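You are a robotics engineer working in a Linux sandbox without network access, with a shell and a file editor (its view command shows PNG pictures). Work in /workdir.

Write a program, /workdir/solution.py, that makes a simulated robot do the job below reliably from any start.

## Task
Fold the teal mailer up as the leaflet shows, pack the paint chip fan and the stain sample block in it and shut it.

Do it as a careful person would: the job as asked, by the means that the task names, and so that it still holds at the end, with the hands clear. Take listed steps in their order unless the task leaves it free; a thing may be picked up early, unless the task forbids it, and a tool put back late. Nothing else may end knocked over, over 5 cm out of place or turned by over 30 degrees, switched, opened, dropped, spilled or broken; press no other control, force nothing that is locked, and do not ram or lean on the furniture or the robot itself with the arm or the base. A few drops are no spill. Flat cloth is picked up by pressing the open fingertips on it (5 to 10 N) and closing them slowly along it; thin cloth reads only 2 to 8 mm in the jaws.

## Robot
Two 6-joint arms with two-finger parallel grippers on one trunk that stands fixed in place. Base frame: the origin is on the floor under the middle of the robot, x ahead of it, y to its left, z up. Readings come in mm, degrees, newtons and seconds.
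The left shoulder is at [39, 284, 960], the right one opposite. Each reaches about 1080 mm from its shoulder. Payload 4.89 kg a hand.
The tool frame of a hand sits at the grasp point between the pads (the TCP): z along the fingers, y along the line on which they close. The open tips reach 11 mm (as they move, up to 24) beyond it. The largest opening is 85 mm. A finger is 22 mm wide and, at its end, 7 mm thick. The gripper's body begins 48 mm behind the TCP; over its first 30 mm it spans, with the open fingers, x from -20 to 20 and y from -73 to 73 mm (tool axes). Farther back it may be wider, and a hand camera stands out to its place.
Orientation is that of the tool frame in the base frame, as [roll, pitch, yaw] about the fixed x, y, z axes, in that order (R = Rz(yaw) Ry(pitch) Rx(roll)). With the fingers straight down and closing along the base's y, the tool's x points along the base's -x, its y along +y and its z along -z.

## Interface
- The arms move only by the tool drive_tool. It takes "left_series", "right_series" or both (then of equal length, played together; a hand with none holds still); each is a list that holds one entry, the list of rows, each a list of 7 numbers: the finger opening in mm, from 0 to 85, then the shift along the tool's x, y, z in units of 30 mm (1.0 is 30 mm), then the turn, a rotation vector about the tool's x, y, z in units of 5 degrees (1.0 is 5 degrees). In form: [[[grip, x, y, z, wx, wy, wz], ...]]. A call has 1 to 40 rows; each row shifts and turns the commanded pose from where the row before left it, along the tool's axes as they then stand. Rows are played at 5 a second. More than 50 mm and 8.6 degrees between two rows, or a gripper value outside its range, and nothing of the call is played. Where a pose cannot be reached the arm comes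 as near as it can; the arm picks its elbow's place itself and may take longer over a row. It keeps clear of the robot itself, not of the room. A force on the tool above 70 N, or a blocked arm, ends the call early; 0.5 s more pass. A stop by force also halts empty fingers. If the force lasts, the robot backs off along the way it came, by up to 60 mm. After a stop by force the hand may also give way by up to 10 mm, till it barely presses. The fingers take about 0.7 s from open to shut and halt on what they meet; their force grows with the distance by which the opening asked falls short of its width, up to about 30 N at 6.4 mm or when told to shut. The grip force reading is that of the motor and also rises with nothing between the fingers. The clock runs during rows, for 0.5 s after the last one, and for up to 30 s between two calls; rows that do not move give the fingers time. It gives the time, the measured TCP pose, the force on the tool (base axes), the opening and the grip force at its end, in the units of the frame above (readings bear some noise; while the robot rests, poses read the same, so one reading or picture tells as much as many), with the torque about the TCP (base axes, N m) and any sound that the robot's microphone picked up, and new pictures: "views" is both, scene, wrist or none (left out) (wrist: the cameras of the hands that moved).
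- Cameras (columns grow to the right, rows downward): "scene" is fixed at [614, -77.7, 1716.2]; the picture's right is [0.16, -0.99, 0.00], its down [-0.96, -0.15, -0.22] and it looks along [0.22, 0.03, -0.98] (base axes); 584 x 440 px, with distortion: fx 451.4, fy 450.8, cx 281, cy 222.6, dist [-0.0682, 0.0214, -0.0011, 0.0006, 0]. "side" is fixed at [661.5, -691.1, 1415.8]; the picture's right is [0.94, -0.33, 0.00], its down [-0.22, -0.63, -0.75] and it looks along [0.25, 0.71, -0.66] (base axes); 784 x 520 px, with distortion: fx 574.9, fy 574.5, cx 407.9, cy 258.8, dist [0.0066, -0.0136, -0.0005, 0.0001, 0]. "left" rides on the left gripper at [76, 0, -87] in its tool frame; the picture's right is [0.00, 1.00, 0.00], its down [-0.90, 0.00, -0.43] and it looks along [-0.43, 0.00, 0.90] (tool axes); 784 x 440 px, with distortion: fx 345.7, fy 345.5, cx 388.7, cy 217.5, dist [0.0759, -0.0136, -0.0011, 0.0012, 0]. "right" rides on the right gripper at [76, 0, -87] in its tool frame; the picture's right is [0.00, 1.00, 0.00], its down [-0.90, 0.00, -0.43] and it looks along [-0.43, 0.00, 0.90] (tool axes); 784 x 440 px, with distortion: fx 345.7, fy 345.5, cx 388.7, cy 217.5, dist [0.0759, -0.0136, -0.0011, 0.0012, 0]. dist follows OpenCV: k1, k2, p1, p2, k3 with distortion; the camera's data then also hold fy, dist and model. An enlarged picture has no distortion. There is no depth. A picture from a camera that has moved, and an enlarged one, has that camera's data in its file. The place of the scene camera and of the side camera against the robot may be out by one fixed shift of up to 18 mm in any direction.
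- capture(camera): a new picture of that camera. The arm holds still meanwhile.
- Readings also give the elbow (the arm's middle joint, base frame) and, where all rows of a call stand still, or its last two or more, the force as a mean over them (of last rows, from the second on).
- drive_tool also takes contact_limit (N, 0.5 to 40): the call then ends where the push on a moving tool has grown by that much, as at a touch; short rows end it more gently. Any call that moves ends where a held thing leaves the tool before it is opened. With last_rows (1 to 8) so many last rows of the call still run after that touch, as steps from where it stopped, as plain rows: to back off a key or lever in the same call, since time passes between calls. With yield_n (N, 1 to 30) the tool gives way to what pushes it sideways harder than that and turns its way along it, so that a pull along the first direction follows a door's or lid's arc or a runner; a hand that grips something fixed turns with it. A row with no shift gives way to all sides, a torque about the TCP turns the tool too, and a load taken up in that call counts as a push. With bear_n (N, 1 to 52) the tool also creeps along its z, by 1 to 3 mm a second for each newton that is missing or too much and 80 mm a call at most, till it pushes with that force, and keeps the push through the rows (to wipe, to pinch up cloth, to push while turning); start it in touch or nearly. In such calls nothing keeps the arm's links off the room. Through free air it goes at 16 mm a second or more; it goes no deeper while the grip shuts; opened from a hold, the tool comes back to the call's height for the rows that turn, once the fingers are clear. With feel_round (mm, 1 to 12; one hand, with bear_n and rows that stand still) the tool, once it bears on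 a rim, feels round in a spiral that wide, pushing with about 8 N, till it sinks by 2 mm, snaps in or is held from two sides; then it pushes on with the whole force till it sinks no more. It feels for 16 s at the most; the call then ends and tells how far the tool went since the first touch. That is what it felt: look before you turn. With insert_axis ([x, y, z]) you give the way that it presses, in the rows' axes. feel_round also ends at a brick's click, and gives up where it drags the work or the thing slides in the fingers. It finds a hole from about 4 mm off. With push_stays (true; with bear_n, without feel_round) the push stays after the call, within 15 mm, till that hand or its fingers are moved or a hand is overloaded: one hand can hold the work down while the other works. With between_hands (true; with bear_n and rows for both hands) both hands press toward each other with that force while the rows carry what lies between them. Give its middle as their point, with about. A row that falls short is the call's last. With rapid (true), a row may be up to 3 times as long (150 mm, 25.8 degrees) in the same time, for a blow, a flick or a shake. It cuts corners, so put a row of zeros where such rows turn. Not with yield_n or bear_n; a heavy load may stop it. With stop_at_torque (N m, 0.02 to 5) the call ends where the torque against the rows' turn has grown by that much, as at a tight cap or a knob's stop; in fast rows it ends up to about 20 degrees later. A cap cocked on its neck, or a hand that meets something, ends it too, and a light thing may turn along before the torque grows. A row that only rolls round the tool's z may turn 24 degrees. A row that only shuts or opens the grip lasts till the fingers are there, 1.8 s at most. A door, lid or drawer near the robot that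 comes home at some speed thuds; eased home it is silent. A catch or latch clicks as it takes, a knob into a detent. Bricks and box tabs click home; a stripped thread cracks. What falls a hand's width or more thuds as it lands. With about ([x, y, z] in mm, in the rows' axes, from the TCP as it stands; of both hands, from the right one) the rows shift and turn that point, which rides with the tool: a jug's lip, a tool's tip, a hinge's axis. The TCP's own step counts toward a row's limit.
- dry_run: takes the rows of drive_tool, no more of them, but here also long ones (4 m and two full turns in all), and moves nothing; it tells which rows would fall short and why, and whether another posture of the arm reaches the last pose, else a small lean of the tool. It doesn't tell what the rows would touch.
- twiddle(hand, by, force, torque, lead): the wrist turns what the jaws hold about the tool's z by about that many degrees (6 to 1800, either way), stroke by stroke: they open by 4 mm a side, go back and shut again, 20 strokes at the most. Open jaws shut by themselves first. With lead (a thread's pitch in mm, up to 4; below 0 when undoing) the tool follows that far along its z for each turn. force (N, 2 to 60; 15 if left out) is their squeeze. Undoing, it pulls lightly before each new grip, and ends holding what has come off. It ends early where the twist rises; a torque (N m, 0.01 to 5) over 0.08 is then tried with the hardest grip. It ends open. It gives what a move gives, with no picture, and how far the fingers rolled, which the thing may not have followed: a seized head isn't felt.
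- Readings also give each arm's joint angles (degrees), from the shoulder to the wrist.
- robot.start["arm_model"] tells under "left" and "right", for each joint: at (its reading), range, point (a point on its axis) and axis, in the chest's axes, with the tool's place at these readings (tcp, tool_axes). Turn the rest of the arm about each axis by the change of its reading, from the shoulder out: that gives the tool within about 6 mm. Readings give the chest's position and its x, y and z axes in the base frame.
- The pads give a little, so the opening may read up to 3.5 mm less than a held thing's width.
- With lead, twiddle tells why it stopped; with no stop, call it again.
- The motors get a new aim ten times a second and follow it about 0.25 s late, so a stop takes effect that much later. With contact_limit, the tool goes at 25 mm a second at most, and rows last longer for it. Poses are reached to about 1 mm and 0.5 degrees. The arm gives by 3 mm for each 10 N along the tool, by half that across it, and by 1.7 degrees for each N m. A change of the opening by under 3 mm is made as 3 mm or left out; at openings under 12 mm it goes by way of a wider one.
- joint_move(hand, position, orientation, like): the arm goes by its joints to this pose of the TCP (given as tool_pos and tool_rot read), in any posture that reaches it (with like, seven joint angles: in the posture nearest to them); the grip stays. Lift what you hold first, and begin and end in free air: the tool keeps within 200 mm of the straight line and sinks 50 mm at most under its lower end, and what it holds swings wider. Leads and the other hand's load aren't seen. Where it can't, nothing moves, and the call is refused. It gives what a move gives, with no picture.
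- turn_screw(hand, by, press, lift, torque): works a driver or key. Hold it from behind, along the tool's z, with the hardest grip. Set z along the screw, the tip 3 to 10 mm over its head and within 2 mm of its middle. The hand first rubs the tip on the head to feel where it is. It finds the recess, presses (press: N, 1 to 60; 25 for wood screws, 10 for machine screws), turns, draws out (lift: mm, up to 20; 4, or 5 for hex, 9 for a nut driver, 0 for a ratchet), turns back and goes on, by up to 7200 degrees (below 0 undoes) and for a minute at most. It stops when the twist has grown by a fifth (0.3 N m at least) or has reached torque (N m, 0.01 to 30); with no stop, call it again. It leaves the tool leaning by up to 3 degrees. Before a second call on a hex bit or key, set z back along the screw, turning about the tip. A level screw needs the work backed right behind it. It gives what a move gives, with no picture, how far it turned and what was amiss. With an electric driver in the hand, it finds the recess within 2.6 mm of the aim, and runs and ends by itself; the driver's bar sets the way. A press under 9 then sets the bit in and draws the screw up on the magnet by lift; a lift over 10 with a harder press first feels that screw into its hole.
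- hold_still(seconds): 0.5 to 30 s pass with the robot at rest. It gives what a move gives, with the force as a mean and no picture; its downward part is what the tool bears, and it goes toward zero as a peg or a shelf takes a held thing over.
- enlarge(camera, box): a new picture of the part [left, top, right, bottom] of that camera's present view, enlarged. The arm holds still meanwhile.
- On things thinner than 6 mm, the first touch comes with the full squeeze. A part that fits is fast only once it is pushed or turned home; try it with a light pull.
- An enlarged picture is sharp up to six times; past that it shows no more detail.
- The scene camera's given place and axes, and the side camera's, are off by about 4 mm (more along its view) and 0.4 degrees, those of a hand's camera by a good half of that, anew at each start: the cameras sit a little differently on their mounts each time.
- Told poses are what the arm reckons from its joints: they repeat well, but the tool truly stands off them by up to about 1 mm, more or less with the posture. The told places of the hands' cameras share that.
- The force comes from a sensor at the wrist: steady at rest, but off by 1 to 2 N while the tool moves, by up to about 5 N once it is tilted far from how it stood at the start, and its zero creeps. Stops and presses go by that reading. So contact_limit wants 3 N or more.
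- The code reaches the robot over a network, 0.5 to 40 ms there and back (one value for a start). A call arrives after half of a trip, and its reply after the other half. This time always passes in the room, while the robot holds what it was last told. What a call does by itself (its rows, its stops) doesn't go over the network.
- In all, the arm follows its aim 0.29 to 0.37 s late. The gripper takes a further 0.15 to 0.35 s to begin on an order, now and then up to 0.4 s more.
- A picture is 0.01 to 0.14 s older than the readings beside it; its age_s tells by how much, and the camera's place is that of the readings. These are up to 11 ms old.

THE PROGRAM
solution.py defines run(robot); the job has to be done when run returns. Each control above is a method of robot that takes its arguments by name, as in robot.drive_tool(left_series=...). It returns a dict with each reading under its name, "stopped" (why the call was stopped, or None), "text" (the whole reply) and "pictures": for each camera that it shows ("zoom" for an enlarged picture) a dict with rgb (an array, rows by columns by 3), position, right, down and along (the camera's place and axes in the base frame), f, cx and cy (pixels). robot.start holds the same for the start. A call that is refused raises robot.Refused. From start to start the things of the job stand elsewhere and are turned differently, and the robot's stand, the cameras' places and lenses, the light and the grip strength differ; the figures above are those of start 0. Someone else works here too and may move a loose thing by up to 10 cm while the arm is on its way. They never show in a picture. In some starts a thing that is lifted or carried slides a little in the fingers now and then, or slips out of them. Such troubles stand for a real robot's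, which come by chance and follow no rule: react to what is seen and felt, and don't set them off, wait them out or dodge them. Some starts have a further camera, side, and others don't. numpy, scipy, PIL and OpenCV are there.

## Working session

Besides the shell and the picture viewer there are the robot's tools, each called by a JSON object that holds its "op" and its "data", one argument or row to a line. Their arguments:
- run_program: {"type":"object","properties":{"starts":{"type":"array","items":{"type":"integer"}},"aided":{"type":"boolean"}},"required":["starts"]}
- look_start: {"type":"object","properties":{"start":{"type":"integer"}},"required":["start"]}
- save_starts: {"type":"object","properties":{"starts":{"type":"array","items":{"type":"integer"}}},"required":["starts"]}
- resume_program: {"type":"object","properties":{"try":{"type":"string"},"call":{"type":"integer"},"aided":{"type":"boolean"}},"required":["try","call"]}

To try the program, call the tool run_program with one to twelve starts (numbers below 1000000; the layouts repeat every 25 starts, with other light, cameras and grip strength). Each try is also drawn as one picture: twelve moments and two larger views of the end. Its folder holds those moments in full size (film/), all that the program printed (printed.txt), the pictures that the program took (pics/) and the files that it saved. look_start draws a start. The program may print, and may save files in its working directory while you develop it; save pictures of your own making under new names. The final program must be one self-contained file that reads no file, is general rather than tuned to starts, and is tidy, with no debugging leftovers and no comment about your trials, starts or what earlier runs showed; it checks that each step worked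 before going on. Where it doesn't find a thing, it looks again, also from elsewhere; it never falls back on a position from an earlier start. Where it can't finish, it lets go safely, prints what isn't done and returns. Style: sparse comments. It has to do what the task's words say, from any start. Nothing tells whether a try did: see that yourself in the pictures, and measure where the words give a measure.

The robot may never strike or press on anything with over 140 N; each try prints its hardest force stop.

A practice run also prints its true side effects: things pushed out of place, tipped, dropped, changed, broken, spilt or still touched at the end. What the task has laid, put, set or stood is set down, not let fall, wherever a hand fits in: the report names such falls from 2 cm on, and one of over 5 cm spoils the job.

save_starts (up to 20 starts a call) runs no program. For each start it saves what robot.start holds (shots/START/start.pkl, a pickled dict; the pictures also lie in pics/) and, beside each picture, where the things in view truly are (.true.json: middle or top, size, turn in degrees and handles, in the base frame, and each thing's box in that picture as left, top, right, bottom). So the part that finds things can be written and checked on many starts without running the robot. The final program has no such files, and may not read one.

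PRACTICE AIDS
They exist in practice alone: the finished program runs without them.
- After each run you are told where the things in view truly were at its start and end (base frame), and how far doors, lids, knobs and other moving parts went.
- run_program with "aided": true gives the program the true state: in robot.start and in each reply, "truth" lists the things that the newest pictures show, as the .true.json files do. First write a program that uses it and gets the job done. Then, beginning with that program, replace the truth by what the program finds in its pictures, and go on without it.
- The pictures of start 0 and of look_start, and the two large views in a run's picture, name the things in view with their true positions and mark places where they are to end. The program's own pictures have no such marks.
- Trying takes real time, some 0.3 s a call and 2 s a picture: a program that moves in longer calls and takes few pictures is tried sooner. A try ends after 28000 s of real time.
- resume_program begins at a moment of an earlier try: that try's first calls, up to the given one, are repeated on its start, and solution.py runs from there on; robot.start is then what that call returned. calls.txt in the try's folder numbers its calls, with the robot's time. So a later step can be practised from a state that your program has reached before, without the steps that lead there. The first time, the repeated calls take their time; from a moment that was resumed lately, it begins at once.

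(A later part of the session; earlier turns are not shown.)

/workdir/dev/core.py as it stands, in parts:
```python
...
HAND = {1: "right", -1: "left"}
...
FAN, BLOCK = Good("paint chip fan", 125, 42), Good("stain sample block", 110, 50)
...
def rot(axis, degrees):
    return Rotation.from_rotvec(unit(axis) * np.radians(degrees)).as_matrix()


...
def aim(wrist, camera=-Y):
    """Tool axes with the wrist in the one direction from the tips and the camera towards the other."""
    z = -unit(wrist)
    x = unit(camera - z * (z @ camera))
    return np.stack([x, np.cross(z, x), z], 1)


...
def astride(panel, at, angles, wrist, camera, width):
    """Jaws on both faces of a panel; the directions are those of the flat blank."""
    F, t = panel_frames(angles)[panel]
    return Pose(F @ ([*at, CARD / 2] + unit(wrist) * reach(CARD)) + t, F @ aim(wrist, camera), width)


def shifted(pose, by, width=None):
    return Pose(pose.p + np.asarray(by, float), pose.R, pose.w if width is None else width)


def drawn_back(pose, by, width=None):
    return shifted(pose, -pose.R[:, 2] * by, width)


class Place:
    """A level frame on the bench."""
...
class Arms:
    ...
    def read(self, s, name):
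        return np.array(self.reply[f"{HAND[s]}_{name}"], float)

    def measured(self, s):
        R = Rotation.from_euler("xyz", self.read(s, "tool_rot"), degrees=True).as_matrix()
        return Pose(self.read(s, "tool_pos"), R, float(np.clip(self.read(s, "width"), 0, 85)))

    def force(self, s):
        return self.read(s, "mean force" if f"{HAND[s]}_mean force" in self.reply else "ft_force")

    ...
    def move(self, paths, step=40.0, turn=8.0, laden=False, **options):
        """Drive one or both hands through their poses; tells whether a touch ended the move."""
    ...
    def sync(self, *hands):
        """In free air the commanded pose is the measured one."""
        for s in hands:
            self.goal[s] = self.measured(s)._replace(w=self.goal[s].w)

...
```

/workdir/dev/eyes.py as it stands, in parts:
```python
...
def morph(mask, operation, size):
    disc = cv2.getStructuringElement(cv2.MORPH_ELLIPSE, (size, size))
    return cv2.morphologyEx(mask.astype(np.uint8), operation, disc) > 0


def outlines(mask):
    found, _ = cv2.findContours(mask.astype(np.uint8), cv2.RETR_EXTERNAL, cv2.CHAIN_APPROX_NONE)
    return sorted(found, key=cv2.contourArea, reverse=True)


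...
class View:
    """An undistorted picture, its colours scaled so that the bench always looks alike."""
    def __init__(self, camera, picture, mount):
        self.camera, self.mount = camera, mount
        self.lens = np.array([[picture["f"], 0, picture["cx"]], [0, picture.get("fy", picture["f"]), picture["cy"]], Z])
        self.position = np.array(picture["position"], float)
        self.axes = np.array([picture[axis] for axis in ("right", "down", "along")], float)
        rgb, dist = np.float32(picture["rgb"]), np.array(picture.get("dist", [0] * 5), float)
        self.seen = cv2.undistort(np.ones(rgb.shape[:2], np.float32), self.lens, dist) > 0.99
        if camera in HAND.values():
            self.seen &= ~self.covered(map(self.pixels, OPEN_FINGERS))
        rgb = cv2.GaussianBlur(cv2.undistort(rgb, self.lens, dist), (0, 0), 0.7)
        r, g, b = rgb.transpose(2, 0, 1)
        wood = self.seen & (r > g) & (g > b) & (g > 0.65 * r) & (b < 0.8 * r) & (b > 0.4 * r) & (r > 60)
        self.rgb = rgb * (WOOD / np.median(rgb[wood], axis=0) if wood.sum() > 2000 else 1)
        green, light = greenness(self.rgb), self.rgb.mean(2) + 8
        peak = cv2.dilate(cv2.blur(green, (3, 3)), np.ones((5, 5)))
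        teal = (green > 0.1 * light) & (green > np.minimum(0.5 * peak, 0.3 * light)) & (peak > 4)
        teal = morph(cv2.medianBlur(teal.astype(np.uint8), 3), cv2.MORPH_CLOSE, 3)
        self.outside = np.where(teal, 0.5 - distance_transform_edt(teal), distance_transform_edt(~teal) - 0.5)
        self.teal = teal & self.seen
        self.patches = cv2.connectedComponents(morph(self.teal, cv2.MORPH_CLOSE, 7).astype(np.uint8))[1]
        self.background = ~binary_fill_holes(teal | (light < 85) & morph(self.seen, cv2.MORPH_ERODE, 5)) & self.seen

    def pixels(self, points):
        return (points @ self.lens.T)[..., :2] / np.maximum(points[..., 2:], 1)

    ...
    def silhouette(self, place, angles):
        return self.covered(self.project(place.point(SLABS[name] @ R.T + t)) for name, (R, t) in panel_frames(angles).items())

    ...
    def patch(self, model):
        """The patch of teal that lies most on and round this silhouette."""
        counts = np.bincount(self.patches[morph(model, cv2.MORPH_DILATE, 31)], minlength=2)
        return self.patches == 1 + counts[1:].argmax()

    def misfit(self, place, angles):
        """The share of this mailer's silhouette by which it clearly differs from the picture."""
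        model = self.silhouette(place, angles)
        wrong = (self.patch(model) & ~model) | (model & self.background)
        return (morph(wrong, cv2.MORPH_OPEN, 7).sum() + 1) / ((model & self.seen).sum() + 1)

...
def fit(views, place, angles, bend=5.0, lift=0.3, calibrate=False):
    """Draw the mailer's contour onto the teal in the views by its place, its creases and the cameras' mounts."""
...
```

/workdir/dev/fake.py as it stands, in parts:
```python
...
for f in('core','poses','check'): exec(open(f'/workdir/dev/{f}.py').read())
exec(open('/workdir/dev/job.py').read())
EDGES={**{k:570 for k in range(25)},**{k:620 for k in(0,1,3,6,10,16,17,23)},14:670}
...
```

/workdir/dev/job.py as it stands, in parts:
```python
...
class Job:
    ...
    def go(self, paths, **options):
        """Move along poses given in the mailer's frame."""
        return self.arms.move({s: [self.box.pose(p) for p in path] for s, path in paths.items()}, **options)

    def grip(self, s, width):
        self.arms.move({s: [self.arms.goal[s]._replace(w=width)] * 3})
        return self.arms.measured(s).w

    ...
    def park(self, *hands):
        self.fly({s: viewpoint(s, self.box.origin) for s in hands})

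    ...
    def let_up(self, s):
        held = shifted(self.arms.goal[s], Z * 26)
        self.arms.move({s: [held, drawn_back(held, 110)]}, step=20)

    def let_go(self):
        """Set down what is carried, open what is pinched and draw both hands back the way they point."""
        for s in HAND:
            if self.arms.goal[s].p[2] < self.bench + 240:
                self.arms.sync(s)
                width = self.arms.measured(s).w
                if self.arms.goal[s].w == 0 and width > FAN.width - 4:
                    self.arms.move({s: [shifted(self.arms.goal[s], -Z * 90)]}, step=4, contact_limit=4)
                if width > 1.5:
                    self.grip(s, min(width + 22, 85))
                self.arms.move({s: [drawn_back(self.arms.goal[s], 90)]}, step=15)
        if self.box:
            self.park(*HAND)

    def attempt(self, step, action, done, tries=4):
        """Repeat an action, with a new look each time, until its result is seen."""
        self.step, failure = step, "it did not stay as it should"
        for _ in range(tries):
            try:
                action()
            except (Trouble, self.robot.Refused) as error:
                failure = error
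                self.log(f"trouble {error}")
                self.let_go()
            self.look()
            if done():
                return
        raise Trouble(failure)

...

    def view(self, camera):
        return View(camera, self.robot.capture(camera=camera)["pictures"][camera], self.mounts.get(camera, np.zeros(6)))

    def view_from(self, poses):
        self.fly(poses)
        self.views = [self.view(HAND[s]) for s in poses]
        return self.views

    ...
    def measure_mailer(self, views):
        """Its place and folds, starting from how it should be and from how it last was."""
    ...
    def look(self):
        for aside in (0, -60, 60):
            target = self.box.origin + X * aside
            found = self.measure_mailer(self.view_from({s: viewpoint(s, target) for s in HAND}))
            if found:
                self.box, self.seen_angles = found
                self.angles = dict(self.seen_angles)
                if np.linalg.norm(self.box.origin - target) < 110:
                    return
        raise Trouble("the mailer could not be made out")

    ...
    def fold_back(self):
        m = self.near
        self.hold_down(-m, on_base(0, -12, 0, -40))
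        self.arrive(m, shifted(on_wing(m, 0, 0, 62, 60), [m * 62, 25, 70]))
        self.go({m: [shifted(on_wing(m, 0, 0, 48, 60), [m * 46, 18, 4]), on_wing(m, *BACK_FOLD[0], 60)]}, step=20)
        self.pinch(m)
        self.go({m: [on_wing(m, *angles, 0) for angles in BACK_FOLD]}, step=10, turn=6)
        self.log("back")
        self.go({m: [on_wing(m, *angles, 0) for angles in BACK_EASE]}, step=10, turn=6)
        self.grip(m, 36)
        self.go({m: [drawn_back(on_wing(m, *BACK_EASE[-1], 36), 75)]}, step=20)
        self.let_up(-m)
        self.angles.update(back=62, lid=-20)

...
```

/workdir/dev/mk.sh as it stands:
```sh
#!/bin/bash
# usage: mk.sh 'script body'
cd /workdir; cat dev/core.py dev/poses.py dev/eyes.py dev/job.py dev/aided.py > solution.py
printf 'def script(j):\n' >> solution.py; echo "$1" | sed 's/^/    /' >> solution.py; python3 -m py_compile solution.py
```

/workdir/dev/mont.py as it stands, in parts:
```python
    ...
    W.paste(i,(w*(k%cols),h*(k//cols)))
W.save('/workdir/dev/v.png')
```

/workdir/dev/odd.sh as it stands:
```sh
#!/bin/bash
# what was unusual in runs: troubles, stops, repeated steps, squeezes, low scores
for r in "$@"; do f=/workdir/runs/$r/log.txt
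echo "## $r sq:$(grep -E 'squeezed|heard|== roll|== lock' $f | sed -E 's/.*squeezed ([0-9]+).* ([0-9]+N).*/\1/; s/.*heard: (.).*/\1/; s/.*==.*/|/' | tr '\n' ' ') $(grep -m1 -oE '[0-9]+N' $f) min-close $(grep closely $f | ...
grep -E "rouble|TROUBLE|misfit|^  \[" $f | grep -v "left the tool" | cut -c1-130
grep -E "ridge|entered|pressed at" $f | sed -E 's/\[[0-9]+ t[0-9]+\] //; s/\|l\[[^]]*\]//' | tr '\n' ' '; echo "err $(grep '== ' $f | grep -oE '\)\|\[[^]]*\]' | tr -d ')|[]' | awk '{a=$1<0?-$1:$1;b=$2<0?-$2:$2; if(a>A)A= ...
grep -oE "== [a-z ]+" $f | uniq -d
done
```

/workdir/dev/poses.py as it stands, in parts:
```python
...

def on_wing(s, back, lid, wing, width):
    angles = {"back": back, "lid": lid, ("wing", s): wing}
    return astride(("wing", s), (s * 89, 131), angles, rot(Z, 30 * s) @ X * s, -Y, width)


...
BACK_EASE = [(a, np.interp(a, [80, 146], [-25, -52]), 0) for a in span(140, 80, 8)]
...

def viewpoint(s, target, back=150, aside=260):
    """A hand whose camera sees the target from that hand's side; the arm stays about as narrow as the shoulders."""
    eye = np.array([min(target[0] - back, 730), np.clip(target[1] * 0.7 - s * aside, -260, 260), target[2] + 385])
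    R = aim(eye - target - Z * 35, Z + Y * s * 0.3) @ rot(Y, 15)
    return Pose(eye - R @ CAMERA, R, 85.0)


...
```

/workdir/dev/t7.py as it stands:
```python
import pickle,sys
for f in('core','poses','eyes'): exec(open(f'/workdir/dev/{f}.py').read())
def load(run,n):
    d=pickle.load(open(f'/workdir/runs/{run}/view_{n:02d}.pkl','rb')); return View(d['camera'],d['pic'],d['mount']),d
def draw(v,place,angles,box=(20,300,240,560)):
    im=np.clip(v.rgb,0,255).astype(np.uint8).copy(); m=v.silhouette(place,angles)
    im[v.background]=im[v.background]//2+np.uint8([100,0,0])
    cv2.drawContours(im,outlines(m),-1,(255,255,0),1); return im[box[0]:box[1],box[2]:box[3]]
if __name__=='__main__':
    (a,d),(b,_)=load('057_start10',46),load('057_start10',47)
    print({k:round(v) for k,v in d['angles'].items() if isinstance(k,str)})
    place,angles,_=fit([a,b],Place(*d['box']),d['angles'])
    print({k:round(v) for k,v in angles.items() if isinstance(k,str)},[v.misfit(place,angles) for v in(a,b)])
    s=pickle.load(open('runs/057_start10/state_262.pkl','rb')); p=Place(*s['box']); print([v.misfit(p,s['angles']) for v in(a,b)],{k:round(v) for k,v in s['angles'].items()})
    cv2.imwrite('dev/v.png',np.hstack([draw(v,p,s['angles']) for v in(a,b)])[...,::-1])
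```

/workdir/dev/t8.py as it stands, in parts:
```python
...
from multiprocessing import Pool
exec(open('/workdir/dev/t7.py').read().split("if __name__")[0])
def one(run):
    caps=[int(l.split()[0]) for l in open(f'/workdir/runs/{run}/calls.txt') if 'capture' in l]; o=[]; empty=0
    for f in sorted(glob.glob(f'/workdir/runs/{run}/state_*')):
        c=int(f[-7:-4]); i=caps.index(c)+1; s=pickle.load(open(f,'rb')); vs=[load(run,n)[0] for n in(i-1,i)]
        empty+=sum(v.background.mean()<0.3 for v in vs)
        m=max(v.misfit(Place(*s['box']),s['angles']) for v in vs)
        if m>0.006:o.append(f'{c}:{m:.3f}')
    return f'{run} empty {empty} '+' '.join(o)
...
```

```bash
cd /workdir; cat > dev/t9.py <<'E'
exec(open('/workdir/dev/t7.py').read().split("if __name__")[0])
ims=[]
for a in sys.argv[1:]:
    run,c=a.split(':'); caps=[int(l.split()[0]) for l in open(f'/workdir/runs/{run}/calls.txt') if 'capture' in l]; i=caps.index(int(c))+1
    (u,d),(v,_)=load(run,i-1),load(run,i); place,angles,_=fit([u,v],Place(*d['box']),d['angles'])
    for w in(u,v):
        im=np.clip(w.rgb,0,255).astype(np.uint8).copy(); m=w.silhouette(place,angles)
        wrong=morph((w.patch(m)&~m)|(m&w.background),cv2.MORPH_OPEN,7); im[wrong]=(255,0,0); cv2.drawContours(im,outlines(m),-1,(255,255,0),1); ims.append(im[0:330,170:610])
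cv2.imwrite('/workdir/dev/v.png',np.vstack([np.hstack(ims[i:i+2]) for i in range(0,len(ims),2)])[...,::-1])
E
python3 dev/t9.py 058_start20:90 058_start19:171
```

```text
(no output)
```

View /workdir/dev/v.png

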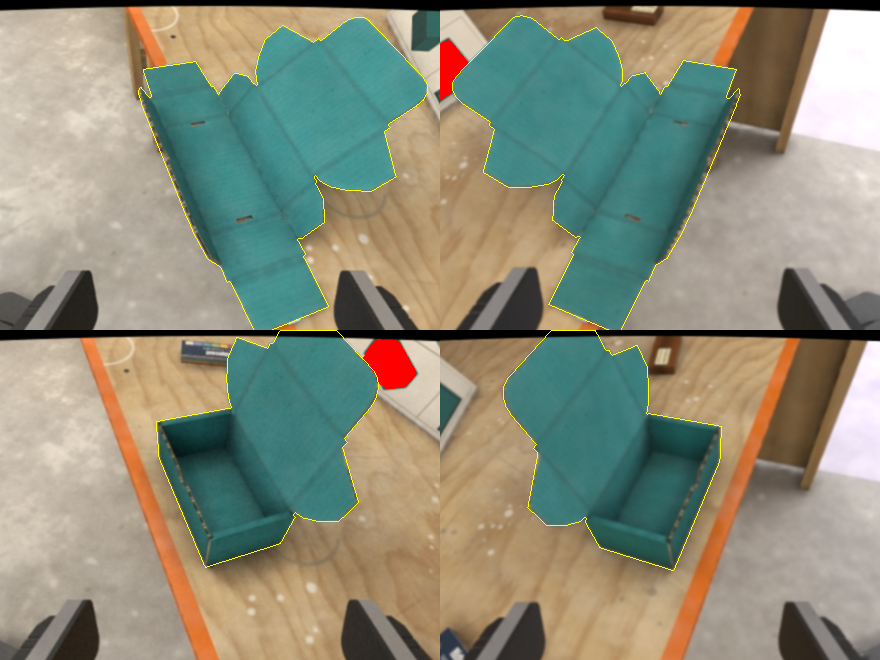

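```bash
cd /workdir && python3 - <<'E'
s=open('dev/poses.py').read()
s=s.replace('''def on_wing(s, back, lid, wing, width):
    angles = {"back": back, "lid": lid, ("wing", s): wing}
    return astride(("wing", s), (s * 89, 131), angles, rot(Z, 30 * s) @ X * s, -Y, width)
''','''def on_wing(s, back, lid, wing, width, at=(89, 131), swing=30):
    angles = {"back": back, "lid": lid, ("wing", s): wing}
    return astride(("wing", s), (s * at[0], at[1]), angles, rot(Z, swing * s) @ X * s, -Y, width)
''')
s=s.replace("back=150, aside=260","back=115, aside=255").replace("R = aim(eye - target - Z * 35, Z + Y * s * 0.3)","R = aim(eye - target - Z * 50, Z + Y * s * 0.3)")
open('dev/poses.py','w').write(s)
s=open('dev/job.py').read()
s=s.replace("self.go({m: [drawn_back(on_wing(m, *BACK_EASE[-1], 36), 75)]}, step=20)","self.go({m: [on_wing(m, *BACK_EASE[-1], 36, (158, 172), 55)]}, step=15)")
old=s[s.index("    def let_go(self):"):s.index("    def attempt(")]
new='''    def withdraw(self, s):
        """Set down what is carried, open what is pinched and draw the hand back the way it points."""
        self.arms.sync(s)
        width = self.arms.measured(s).w
        if self.arms.goal[s].w == 0 and width > FAN.width - 4:
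            self.arms.move({s: [shifted(self.arms.goal[s], -Z * 90)]}, step=4, contact_limit=4)
        if width > 1.5:
            self.grip(s, min(width + 22, 85))
        elif self.arms.force(s)[2] > 15:
            return self.let_up(s)
        self.arms.move({s: [drawn_back(self.arms.goal[s], 90)]}, step=15)

    def let_go(self):
        for s in sorted(HAND, key=lambda s: self.arms.force(s)[2]):
            if self.arms.goal[s].p[2] < self.bench + 240:
                with suppress(Trouble):
                    self.withdraw(s)
        if self.box:
            self.park(*HAND)

'''
s=s.replace(old,new)
s=s.replace('''    def view(self, camera):
        return View(camera, self.robot.capture(camera=camera)["pictures"][camera], self.mounts.get(camera, np.zeros(6)))
''','''    def view(self, camera):
        return View(camera, self.robot.capture(camera=camera)["pictures"][camera], self.mounts.get(camera, np.zeros(6)))
''')
s=s.replace('''            found = self.measure_mailer(self.view_from({s: viewpoint(s, target) for s in HAND}))
''','''            views = self.view_from({s: viewpoint(s, target) for s in HAND})
            for view in views:
                view.ignore_beyond(max(self.edge + 370, target[0] + 280), self.bench)
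            found = self.measure_mailer(views)
''')
open('dev/job.py','w').write(s)
s=open('dev/eyes.py').read()
s=s.replace('''    def pixels(self, points):''','''    def ignore_beyond(self, x, bench):
        """Leave out the far part of the bench, where the leaflet shows teal mailers of its own."""
        rays = np.dstack([*np.indices(self.seen.shape)[::-1], np.ones(self.seen.shape)]) @ np.linalg.inv(self.lens).T @ self.axes
        near = rays[..., 0] * (self.position[2] - bench) < -rays[..., 2] * (x - self.position[0])
        self.seen, self.background, self.patches = self.seen & near, self.background & near, self.patches * near

    def pixels(self, points):''')
s=s.replace("        self.teal = teal & self.seen\n","").replace("morph(self.teal, cv2.MORPH_CLOSE, 7)","morph(teal & self.seen, cv2.MORPH_CLOSE, 7)")
open('dev/eyes.py','w').write(s)
s=open('dev/t9.py').read()
s=s.replace("place,angles,_=fit","[w.ignore_beyond(max(d['edge']+370,d['box'][0][0]+280),d['bench']) for w in(u,v)]; place,angles,_=fit").replace("im[wrong]=(255,0,0);","im[wrong]=(255,0,0); im[~w.seen]//=2; print(round(w.misfit(place,angles),3),end=' ');")
open('dev/t9.py','w').write(s)
E
grep -n "\.teal" dev/eyes.py dev/job.py; python3 dev/t9.py 058_start20:90 058_start19:171 058_start19:207 058_start20:93;  OUT=515 python3 dev/fake.py 15 7 14 2>&1 | sed 's/low \[[^]]*\]//; s/ t[0-9]* / /; s/ the / /g' | cut -c1-200; dev/mk.sh 'j.limit=4; j.do()'
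```

```text
0.0 0.0 0.0 0.0 0.0 0.0 0.0 0.0 15 [53, 53]  find maile:Rout -92, pack paint:Lout -0
7 [47, 73]  pack paint:Lout -8
14 [18, 58, ('p', 250, 330, 48)]  move paint:Rout -1, move paint:Lout -5, slide blan:Lout -5
```

{"op": "run_program", "data": {
  "starts": [18,20,21,24],
  "aided": true
}}

```text
start 18: the program ran to its end; ended at 774 s after 286 calls; force stops 0; side effects: none; picture: runs/059_start18/film.png
truly, at the start (base frame, mm): teal mailer middle [750.0, 94.0, 723.0], turned -30.0 degrees; paint chip fan middle [649.0, 470.0, 731.0], turned 128.0 degrees; teal mailer inside top [752.0, 97.0, 725.0], turned -30.0 degrees; stain sample block middle [737.0, -178.0, 731.0], turned -66.0 degrees; teal mailer left lid wing middle [740.0, 288.0, 723.0], turned to 0.0 degrees (shut 90.0, open 0.0); teal mailer left back ear middle [692.0, 220.0, 723.0], turned to 0.0 degrees (shut 90.0, open 0.0); teal mailer front wall middle [709.0, 22.0, 723.0], turned to 0.0 degrees (shut 90.0, open 0.0); teal mailer left front ear middle [611.0, 79.0, 723.0], turned to -0.0 degrees (shut 90.0, open 0.0); teal mailer left inner wall middle [581.0, 190.0, 723.0], turned to -0.0 degrees (shut 90.0, open 0.0); teal mailer left wall top middle [611.0, 173.0, 723.0], turned to -0.0 degrees (shut 90.0, open 0.0); teal mailer right front ear middle [807.0, -33.0, 723.0], turned to -0.0 degrees (shut 90.0, open 0.0); teal mailer tuck flap middle [870.0, 304.0, 723.0], turned to -0.0 degrees (shut 90.0, open 0.0); teal mailer left outer wall middle [641.0, 156.0, 723.0], turned to -0.0 degrees (shut 90.0, open 0.0); teal mailer lid middle [831.0, 236.0, 723.0], turned to -0.0 degrees (shut 90.0, open 0.0); teal mailer back wall middle [791.0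, 166.0, 723.0], turned to -0.0 degrees (shut 90.0, open 0.0); teal mailer right outer wall middle [858.0, 32.0, 723.0], turned to -0.0 degrees (shut 90.0, open 0.0)
truly, at the end (base frame, mm): teal mailer middle [666.0, 0.0, 723.0], turned -91.0 degrees; paint chip fan middle [661.0, 1.0, 734.0], turned 90.0 degrees; teal mailer inside top [670.0, 0.0, 725.0], turned -91.0 degrees; stain sample block middle [661.0, 1.0, 751.0], turned -91.0 degrees; teal mailer left wall top middle [667.0, 90.0, 786.0], turned to 93.1 degrees (shut 90.0, open 0.0); teal mailer right wall top middle [664.0, -90.0, 786.0], turned to 93.1 degrees (shut 90.0, open 0.0); teal mailer left front ear middle [638.0, 90.0, 754.0], turned to 89.4 degrees (shut 90.0, open 0.0); teal mailer left outer wall middle [667.0, 93.0, 755.0], turned to 89.6 degrees (shut 90.0, open 0.0); teal mailer right front ear middle [635.0, -90.0, 754.0], turned to 89.4 degrees (shut 90.0, open 0.0); teal mailer left lid wing middle [669.0, 82.0, 761.0], turned to 89.0 degrees (shut 90.0, open 0.0); teal mailer left inner wall middle [667.0, 86.0, 755.0], turned to 86.3 degrees (shut 90.0, open 0.0); teal mailer right outer wall middle [664.0, -94.0, 755.0], turned to 89.6 degrees (shut 90.0, open 0.0); teal mailer right lid wing middle [666.0, -83.0, 761.0], turned to 89.0 degrees (shut 90.0, open 0.0); teal mailer right inner wall middle [664.0, -87.0, 755.0], turned to 86.3 degrees (shut 90.0, open 0.0); teal mailer left back ear middle [696.0, 89.0, 753.0], turned to 89.5 degrees (shut 90.0, open 0.0); teal mailer lid middle [666.0, 0.0, 784.0], turned to 91.5 degrees (shut 90.0, open 0.0)
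truly, parts that move: teal mailer left lid wing turns from 90 (shut) to 0 (open) degrees: 0 at the start, 0 to 172 on the way, 89 at the end; teal mailer left back ear turns from 90 (shut) to 0 (open) degrees: 0 at the start, -9.8 to 166.9 on the way, 89.5 at the end; teal mailer front wall turns from 90 (shut) to 0 (open) degrees: 0 at the start, 0 to 129.9 on the way, 89.2 at the end; teal mailer left front ear turns from 90 (shut) to 0 (open) degrees: -0 at the start, -0 to 171.9 on the way, 89.4 at the end; teal mailer left inner wall turns from 90 (shut) to 0 (open) degrees: -0 at the start, -0.8 to 110.4 on the way, 86.3 at the end; teal mailer left wall top turns from 90 (shut) to 0 (open) degrees: -0 at the start, -0.9 to 99.4 on the way, 93.1 at the end; teal mailer right front ear turns from 90 (shut) to 0 (open) degrees: -0 at the start, -0 to 127.5 on the way, 89.4 at the end; teal mailer tuck flap turns from 90 (shut) to 0 (open) degrees: -0 at the start, -0.1 to 112 on the way, 88.1 at the end
DONE

start 20: the program ran to its end; ended at 772 s after 292 calls; force stops 0; side effects: none; picture: runs/059_start20/film.png
truly, at the start (base frame, mm): teal mailer middle [795.0, 136.0, 723.0], turned -53.0 degrees; paint chip fan middle [808.0, 362.0, 731.0], turned -151.0 degrees; teal mailer inside top [798.0, 139.0, 725.0], turned -53.0 degrees; stain sample block middle [777.0, -148.0, 731.0], turned 149.0 degrees; teal mailer left inner wall middle [679.0, 292.0, 723.0], turned to -0.0 degrees (shut 90.0, open 0.0); teal mailer left wall top middle [699.0, 264.0, 723.0], turned to -0.0 degrees (shut 90.0, open 0.0); teal mailer right front ear middle [797.0, -3.0, 723.0], turned to -0.0 degrees (shut 90.0, open 0.0); teal mailer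 left front ear middle [662.0, 178.0, 723.0], turned to -0.0 degrees (shut 90.0, open 0.0); teal mailer left outer wall middle [720.0, 237.0, 723.0], turned to -0.0 degrees (shut 90.0, open 0.0); teal mailer front wall middle [729.0, 87.0, 723.0], turned to 0.0 degrees (shut 90.0, open 0.0); teal mailer left back ear middle [793.0, 275.0, 723.0], turned to 0.0 degrees (shut 90.0, open 0.0); teal mailer right outer wall middle [870.0, 36.0, 723.0], turned to -0.0 degrees (shut 90.0, open 0.0); teal mailer right wall top middle [891.0, 8.0, 723.0], turned to -0.0 degrees (shut 90.0, open 0.0); teal mailer right inner wall middle [911.0, -19.0, 723.0], turned to -0.0 degrees (shut 90.0, open 0.0)
truly, at the end (base frame, mm): teal mailer middle [673.0, -2.0, 723.0], turned -90.0 degrees; paint chip fan middle [669.0, -1.0, 734.0], turned 90.0 degrees; teal mailer inside top [677.0, -2.0, 725.0], turned -90.0 degrees; stain sample block middle [669.0, 0.0, 751.0], turned 90.0 degrees; teal mailer left wall top middle [673.0, 88.0, 786.0], turned to 93.6 degrees (shut 90.0, open 0.0); teal mailer right wall top middle [674.0, -92.0, 786.0], turned to 92.7 degrees (shut 90.0, open 0.0); teal mailer left front ear middle [643.0, 88.0, 754.0], turned to 89.4 degrees (shut 90.0, open 0.0); teal mailer left outer wall middle [673.0, 91.0, 755.0], turned to 89.6 degrees (shut 90.0, open 0.0); teal mailer right front ear middle [645.0, -93.0, 754.0], turned to 89.4 degrees (shut 90.0, open 0.0); teal mailer left lid wing middle [674.0, 80.0, 761.0], turned to 89.0 degrees (shut 90.0, open 0.0); teal mailer left inner wall middle [673.0, 84.0, 755.0], turned to 85.7 degrees (shut 90.0, open 0.0); teal mailer right outer wall middle [674.0, -96.0, 755.0], turned to 89.6 degrees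 (shut 90.0, open 0.0); teal mailer right lid wing middle [676.0, -85.0, 761.0], turned to 89.1 degrees (shut 90.0, open 0.0); teal mailer right inner wall middle [674.0, -89.0, 756.0], turned to 86.7 degrees (shut 90.0, open 0.0); teal mailer left back ear middle [701.0, 88.0, 753.0], turned to 89.5 degrees (shut 90.0, open 0.0); teal mailer right back ear middle [702.0, -92.0, 753.0], turned to 89.5 degrees (shut 90.0, open 0.0)
truly, parts that move: teal mailer left inner wall turns from 90 (shut) to 0 (open) degrees: -0 at the start, -1.2 to 106.8 on the way, 85.7 at the end; teal mailer left wall top turns from 90 (shut) to 0 (open) degrees: -0 at the start, -1.2 to 99.2 on the way, 93.6 at the end; teal mailer right front ear turns from 90 (shut) to 0 (open) degrees: -0 at the start, -0 to 126.4 on the way, 89.4 at the end; teal mailer left front ear turns from 90 (shut) to 0 (open) degrees: -0 at the start, -0 to 167.4 on the way, 89.4 at the end; teal mailer left outer wall turns from 90 (shut) to 0 (open) degrees: -0 at the start, -1.4 to 90.4 on the way, 89.6 at the end; teal mailer front wall turns from 90 (shut) to 0 (open) degrees: 0 at the start, 0 to 129.1 on the way, 89.3 at the end; teal mailer left back ear turns from 90 (shut) to 0 (open) degrees: 0 at the start, -10.9 to 171 on the way, 89.5 at the end; teal mailer right outer wall turns from 90 (shut) to 0 (open) degrees: -0 at the start, -0 to 90.4 on the way, 89.6 at the end
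DONE

start 21: the program ran to its end; ended at 701 s after 257 calls; force stops 0; side effects: none; picture: runs/059_start21/film.png
truly, at the start (base frame, mm): teal mailer middle [823.0, 82.0, 723.0], turned 131.0 degrees; paint chip fan middle [813.0, 377.0, 731.0], turned 19.0 degrees; teal mailer inside top [820.0, 79.0, 725.0], turned 131.0 degrees; stain sample block middle [874.0, -306.0, 731.0], turned 54.0 degrees; teal mailer right inner wall middle [696.0, 228.0, 723.0], turned to -0.0 degrees (shut 90.0, open 0.0); teal mailer right wall top middle [718.0, 202.0, 723.0], turned to -0.0 degrees (shut 90.0, open 0.0); teal mailer right outer wall middle [741.0, 176.0, 723.0], turned to -0.0 degrees (shut 90.0, open 0.0); teal mailer right front ear middle [811.0, 220.0, 723.0], turned to -0.0 degrees (shut 90.0, open 0.0); teal mailer right back ear middle [688.0, 113.0, 723.0], turned to 0.0 degrees (shut 90.0, open 0.0); teal mailer tuck flap middle [641.0, -78.0, 723.0], turned to -0.0 degrees (shut 90.0, open 0.0); teal mailer front wall middle [886.0, 136.0, 723.0], turned to 0.0 degrees (shut 90.0, open 0.0); teal mailer right lid wing middle [630.0, 53.0, 723.0], turned to 0.0 degrees (shut 90.0, open 0.0); teal mailer lid middle [699.0, -26.0, 723.0], turned to -0.0 degrees (shut 90.0, open 0.0); teal mailer left lid wing middle [769.0, -106.0, 723.0], turned to 0.0 degrees (shut 90.0, open 0.0); teal mailer back wall middle [761.0, 27.0, 723.0], turned to -0.0 degrees (shut 90.0, open 0.0); teal mailer left back ear middle [836.0, -57.0, 723.0], turned to 0.0 degrees (shut 90.0, open 0.0)
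truly, at the end (base frame, mm): teal mailer middle [668.0, 0.0, 723.0], turned -91.0 degrees; paint chip fan middle [665.0, 2.0, 734.0], turned 90.0 degrees; stain sample block middle [664.0, -5.0, 751.0], turned 90.0 degrees; teal mailer left wall top middle [669.0, 90.0, 786.0], turned to 93.3 degrees (shut 90.0, open 0.0); teal mailer right wall top middle [667.0, -90.0, 786.0], turned to 92.7 degrees (shut 90.0, open 0.0); teal mailer left front ear middle [640.0, 91.0, 754.0], turned to 89.4 degrees (shut 90.0, open 0.0); teal mailer left outer wall middle [669.0, 94.0, 755.0], turned to 89.6 degrees (shut 90.0, open 0.0); teal mailer right front ear middle [638.0, -90.0, 754.0], turned to 89.4 degrees (shut 90.0, open 0.0); teal mailer left lid wing middle [671.0, 83.0, 761.0], turned to 89.0 degrees (shut 90.0, open 0.0); teal mailer left inner wall middle [669.0, 87.0, 755.0], turned to 86.0 degrees (shut 90.0, open 0.0); teal mailer right outer wall middle [667.0, -93.0, 755.0], turned to 89.6 degrees (shut 90.0, open 0.0); teal mailer right lid wing middle [669.0, -82.0, 761.0], turned to 89.0 degrees (shut 90.0, open 0.0); teal mailer right inner wall middle [667.0, -86.0, 756.0], turned to 86.7 degrees (shut 90.0, open 0.0); teal mailer left back ear middle [698.0, 90.0, 753.0], turned to 89.5 degrees (shut 90.0, open 0.0); teal mailer right back ear middle [696.0, -90.0, 753.0], turned to 89.5 degrees (shut 90.0, open 0.0); teal mailer lid middle [669.0, 0.0, 784.0], turned to 91.5 degrees (shut 90.0, open 0.0)
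truly, parts that move: teal mailer right inner wall turns from 90 (shut) to 0 (open) degrees: -0 at the start, -1.3 to 102 on the way, 86.7 at the end; teal mailer right wall top turns from 90 (shut) to 0 (open) degrees: -0 at the start, -1.3 to 98.5 on the way, 92.7 at the end; teal mailer right outer wall turns from 90 (shut) to 0 (open) degrees: -0 at the start, -1.3 to 90.4 on the way, 89.6 at the end; teal mailer right front ear turns from 90 (shut) to 0 (open) degrees: -0 at the start, -0.3 to 125.9 on the way, 89.4 at the end; teal mailer right back ear turns from 90 (shut) to 0 (open) degrees: 0 at the start, -11.9 to 126 on the way, 89.5 at the end; teal mailer tuck flap turns from 90 (shut) to 0 (open) degrees: -0 at the start, -0 to 112.8 on the way, 88.1 at the end; teal mailer front wall turns from 90 (shut) to 0 (open) degrees: 0 at the start, 0 to 130.4 on the way, 89.3 at the end; teal mailer right lid wing turns from 90 (shut) to 0 (open) degrees: 0 at the start, -0.1 to 170.8 on the way, 89 at the end
DONE

start 24: the program ran to its end; ended at 728 s after 262 calls; force stops 0; side effects: none; picture: runs/059_start24/film.png
truly, at the start (base frame, mm): teal mailer middle [724.0, 29.0, 723.0], turned -106.0 degrees; paint chip fan middle [773.0, 337.0, 731.0], turned -8.0 degrees; teal mailer inside top [728.0, 28.0, 725.0], turned -106.0 degrees; stain sample block middle [673.0, -391.0, 731.0], turned 22.0 degrees; teal mailer right inner wall middle [670.0, -157.0, 723.0], turned to -0.0 degrees (shut 90.0, open 0.0); teal mailer right wall top middle [679.0, -124.0, 723.0], turned to -0.0 degrees (shut 90.0, open 0.0); teal mailer right outer wall middle [689.0, -91.0, 723.0], turned to -0.0 degrees (shut 90.0, open 0.0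); teal mailer right back ear middle [771.0, -102.0, 723.0], turned to 0.0 degrees (shut 90.0, open 0.0); teal mailer left front ear middle [677.0, 160.0, 723.0], turned to -0.0 degrees (shut 90.0, open 0.0); teal mailer right lid wing middle [852.0, -117.0, 723.0], turned to 0.0 degrees (shut 90.0, open 0.0); teal mailer right front ear middle [614.0, -56.0, 723.0], turned to -0.0 degrees (shut 90.0, open 0.0); teal mailer left inner wall middle [777.0, 215.0, 723.0], turned to -0.0 degrees (shut 90.0, open 0.0); teal mailer left wall top middle [768.0, 183.0, 723.0], turned to -0.0 degrees (shut 90.0, open 0.0); teal mailer left outer wall middle [758.0, 149.0, 723.0], turned to -0.0 degrees (shut 90.0, open 0.0); teal mailer front wall middle [644.0, 52.0, 723.0], turned to 0.0 degrees (shut 90.0, open 0.0); teal mailer back wall middle [804.0, 6.0, 723.0], turned to -0.0 degrees (shut 90.0, open 0.0)
truly, at the end (base frame, mm): teal mailer middle [672.0, 1.0, 723.0], turned -90.0 degrees; paint chip fan middle [667.0, 1.0, 734.0], turned -90.0 degrees; teal mailer inside top [676.0, 1.0, 725.0], turned -90.0 degrees; stain sample block middle [667.0, -2.0, 751.0], turned 89.0 degrees; teal mailer left wall top middle [672.0, 91.0, 786.0], turned to 93.2 degrees (shut 90.0, open 0.0); teal mailer right wall top middle [671.0, -89.0, 786.0], turned to 93.0 degrees (shut 90.0, open 0.0); teal mailer left front ear middle [643.0, 91.0, 754.0], turned to 89.4 degrees (shut 90.0, open 0.0); teal mailer left outer wall middle [672.0, 95.0, 755.0], turned to 89.6 degrees (shut 90.0, open 0.0); teal mailer right front ear middle [642.0, -89.0, 754.0], turned to 89.4 degrees (shut 90.0, open 0.0); teal mailer left lid wing middle [674.0, 83.0, 761.0], turned to 89.0 degrees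 (shut 90.0, open 0.0); teal mailer left inner wall middle [672.0, 87.0, 755.0], turned to 86.2 degrees (shut 90.0, open 0.0); teal mailer right outer wall middle [671.0, -93.0, 755.0], turned to 89.6 degrees (shut 90.0, open 0.0); teal mailer right lid wing middle [672.0, -81.0, 761.0], turned to 89.0 degrees (shut 90.0, open 0.0); teal mailer right inner wall middle [671.0, -85.0, 755.0], turned to 86.3 degrees (shut 90.0, open 0.0); teal mailer left back ear middle [701.0, 91.0, 753.0], turned to 89.5 degrees (shut 90.0, open 0.0); teal mailer right back ear middle [699.0, -89.0, 753.0], turned to 89.5 degrees (shut 90.0, open 0.0)
truly, parts that move: teal mailer right inner wall turns from 90 (shut) to 0 (open) degrees: -0 at the start, -1.3 to 109.9 on the way, 86.3 at the end; teal mailer right wall top turns from 90 (shut) to 0 (open) degrees: -0 at the start, -1.1 to 99 on the way, 93 at the end; teal mailer right outer wall turns from 90 (shut) to 0 (open) degrees: -0 at the start, -1 to 90.4 on the way, 89.6 at the end; teal mailer right back ear turns from 90 (shut) to 0 (open) degrees: 0 at the start, -13.1 to 127.1 on the way, 89.5 at the end; teal mailer left front ear turns from 90 (shut) to 0 (open) degrees: -0 at the start, -0 to 169.1 on the way, 89.4 at the end; teal mailer right lid wing turns from 90 (shut) to 0 (open) degrees: 0 at the start, 0 to 171.5 on the way, 89 at the end; teal mailer right front ear turns from 90 (shut) to 0 (open) degrees: -0 at the start, -0 to 126.4 on the way, 89.4 at the end; teal mailer left inner wall turns from 90 (shut) to 0 (open) degrees: -0 at the start, -0.5 to 103.4 on the way, 86.2 at the end
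DONE
```

```bash
cd /workdir; dev/odd.sh 059_start{18,20,21,24}
```

```text
## 059_start18 sq:27 19 16 c | 32 17 17 c |  25N min-close  0.62 tray  0.62  0.65 
ridge|r[-1 -4  4]|[0 2] -0 L=52 T=109 entered|[0 2] -0 L=65 T=105 pressed at -13.7|[0 2] -0  err 1 2 
## 059_start20 sq:16 c 19 | 26 17 c |  28N min-close  0.57 tray  0.65  0.66 
[71 t156] misfit 0.016|[-1 -1] -0 B=64 L=-20
[82 t188] misfit 0.010|[-1  1] -0 F=64 B=64 L=-20
ridge|r[ 1 -5  4]|[-1  0] -0 L=53 T=114 entered|[-1  0] -0 L=64 T=108 pressed at -13.8|[-1 -1] -0  err 1 1 lW~-3/9 
## 059_start21 sq:18 c | c 17 |  39N min-close  0.61 tray  0.61  0.68 
ridge|[0 1] -0 L=53 T=110 entered|[0 1] -0 L=68 T=104 pressed at -14.2|[0 1] -0  err 1 1 
## 059_start24 sq:26 18 17 c 17 | 34 c |  21N min-close  0.59 tray  0.57  0.68 
ridge|[0 1] -0 L=53 T=110 entered|r[-2 -3  4]|[0 2] -0 L=65 T=106 pressed at -15.4|[0 2] -0  err 1 2 
```

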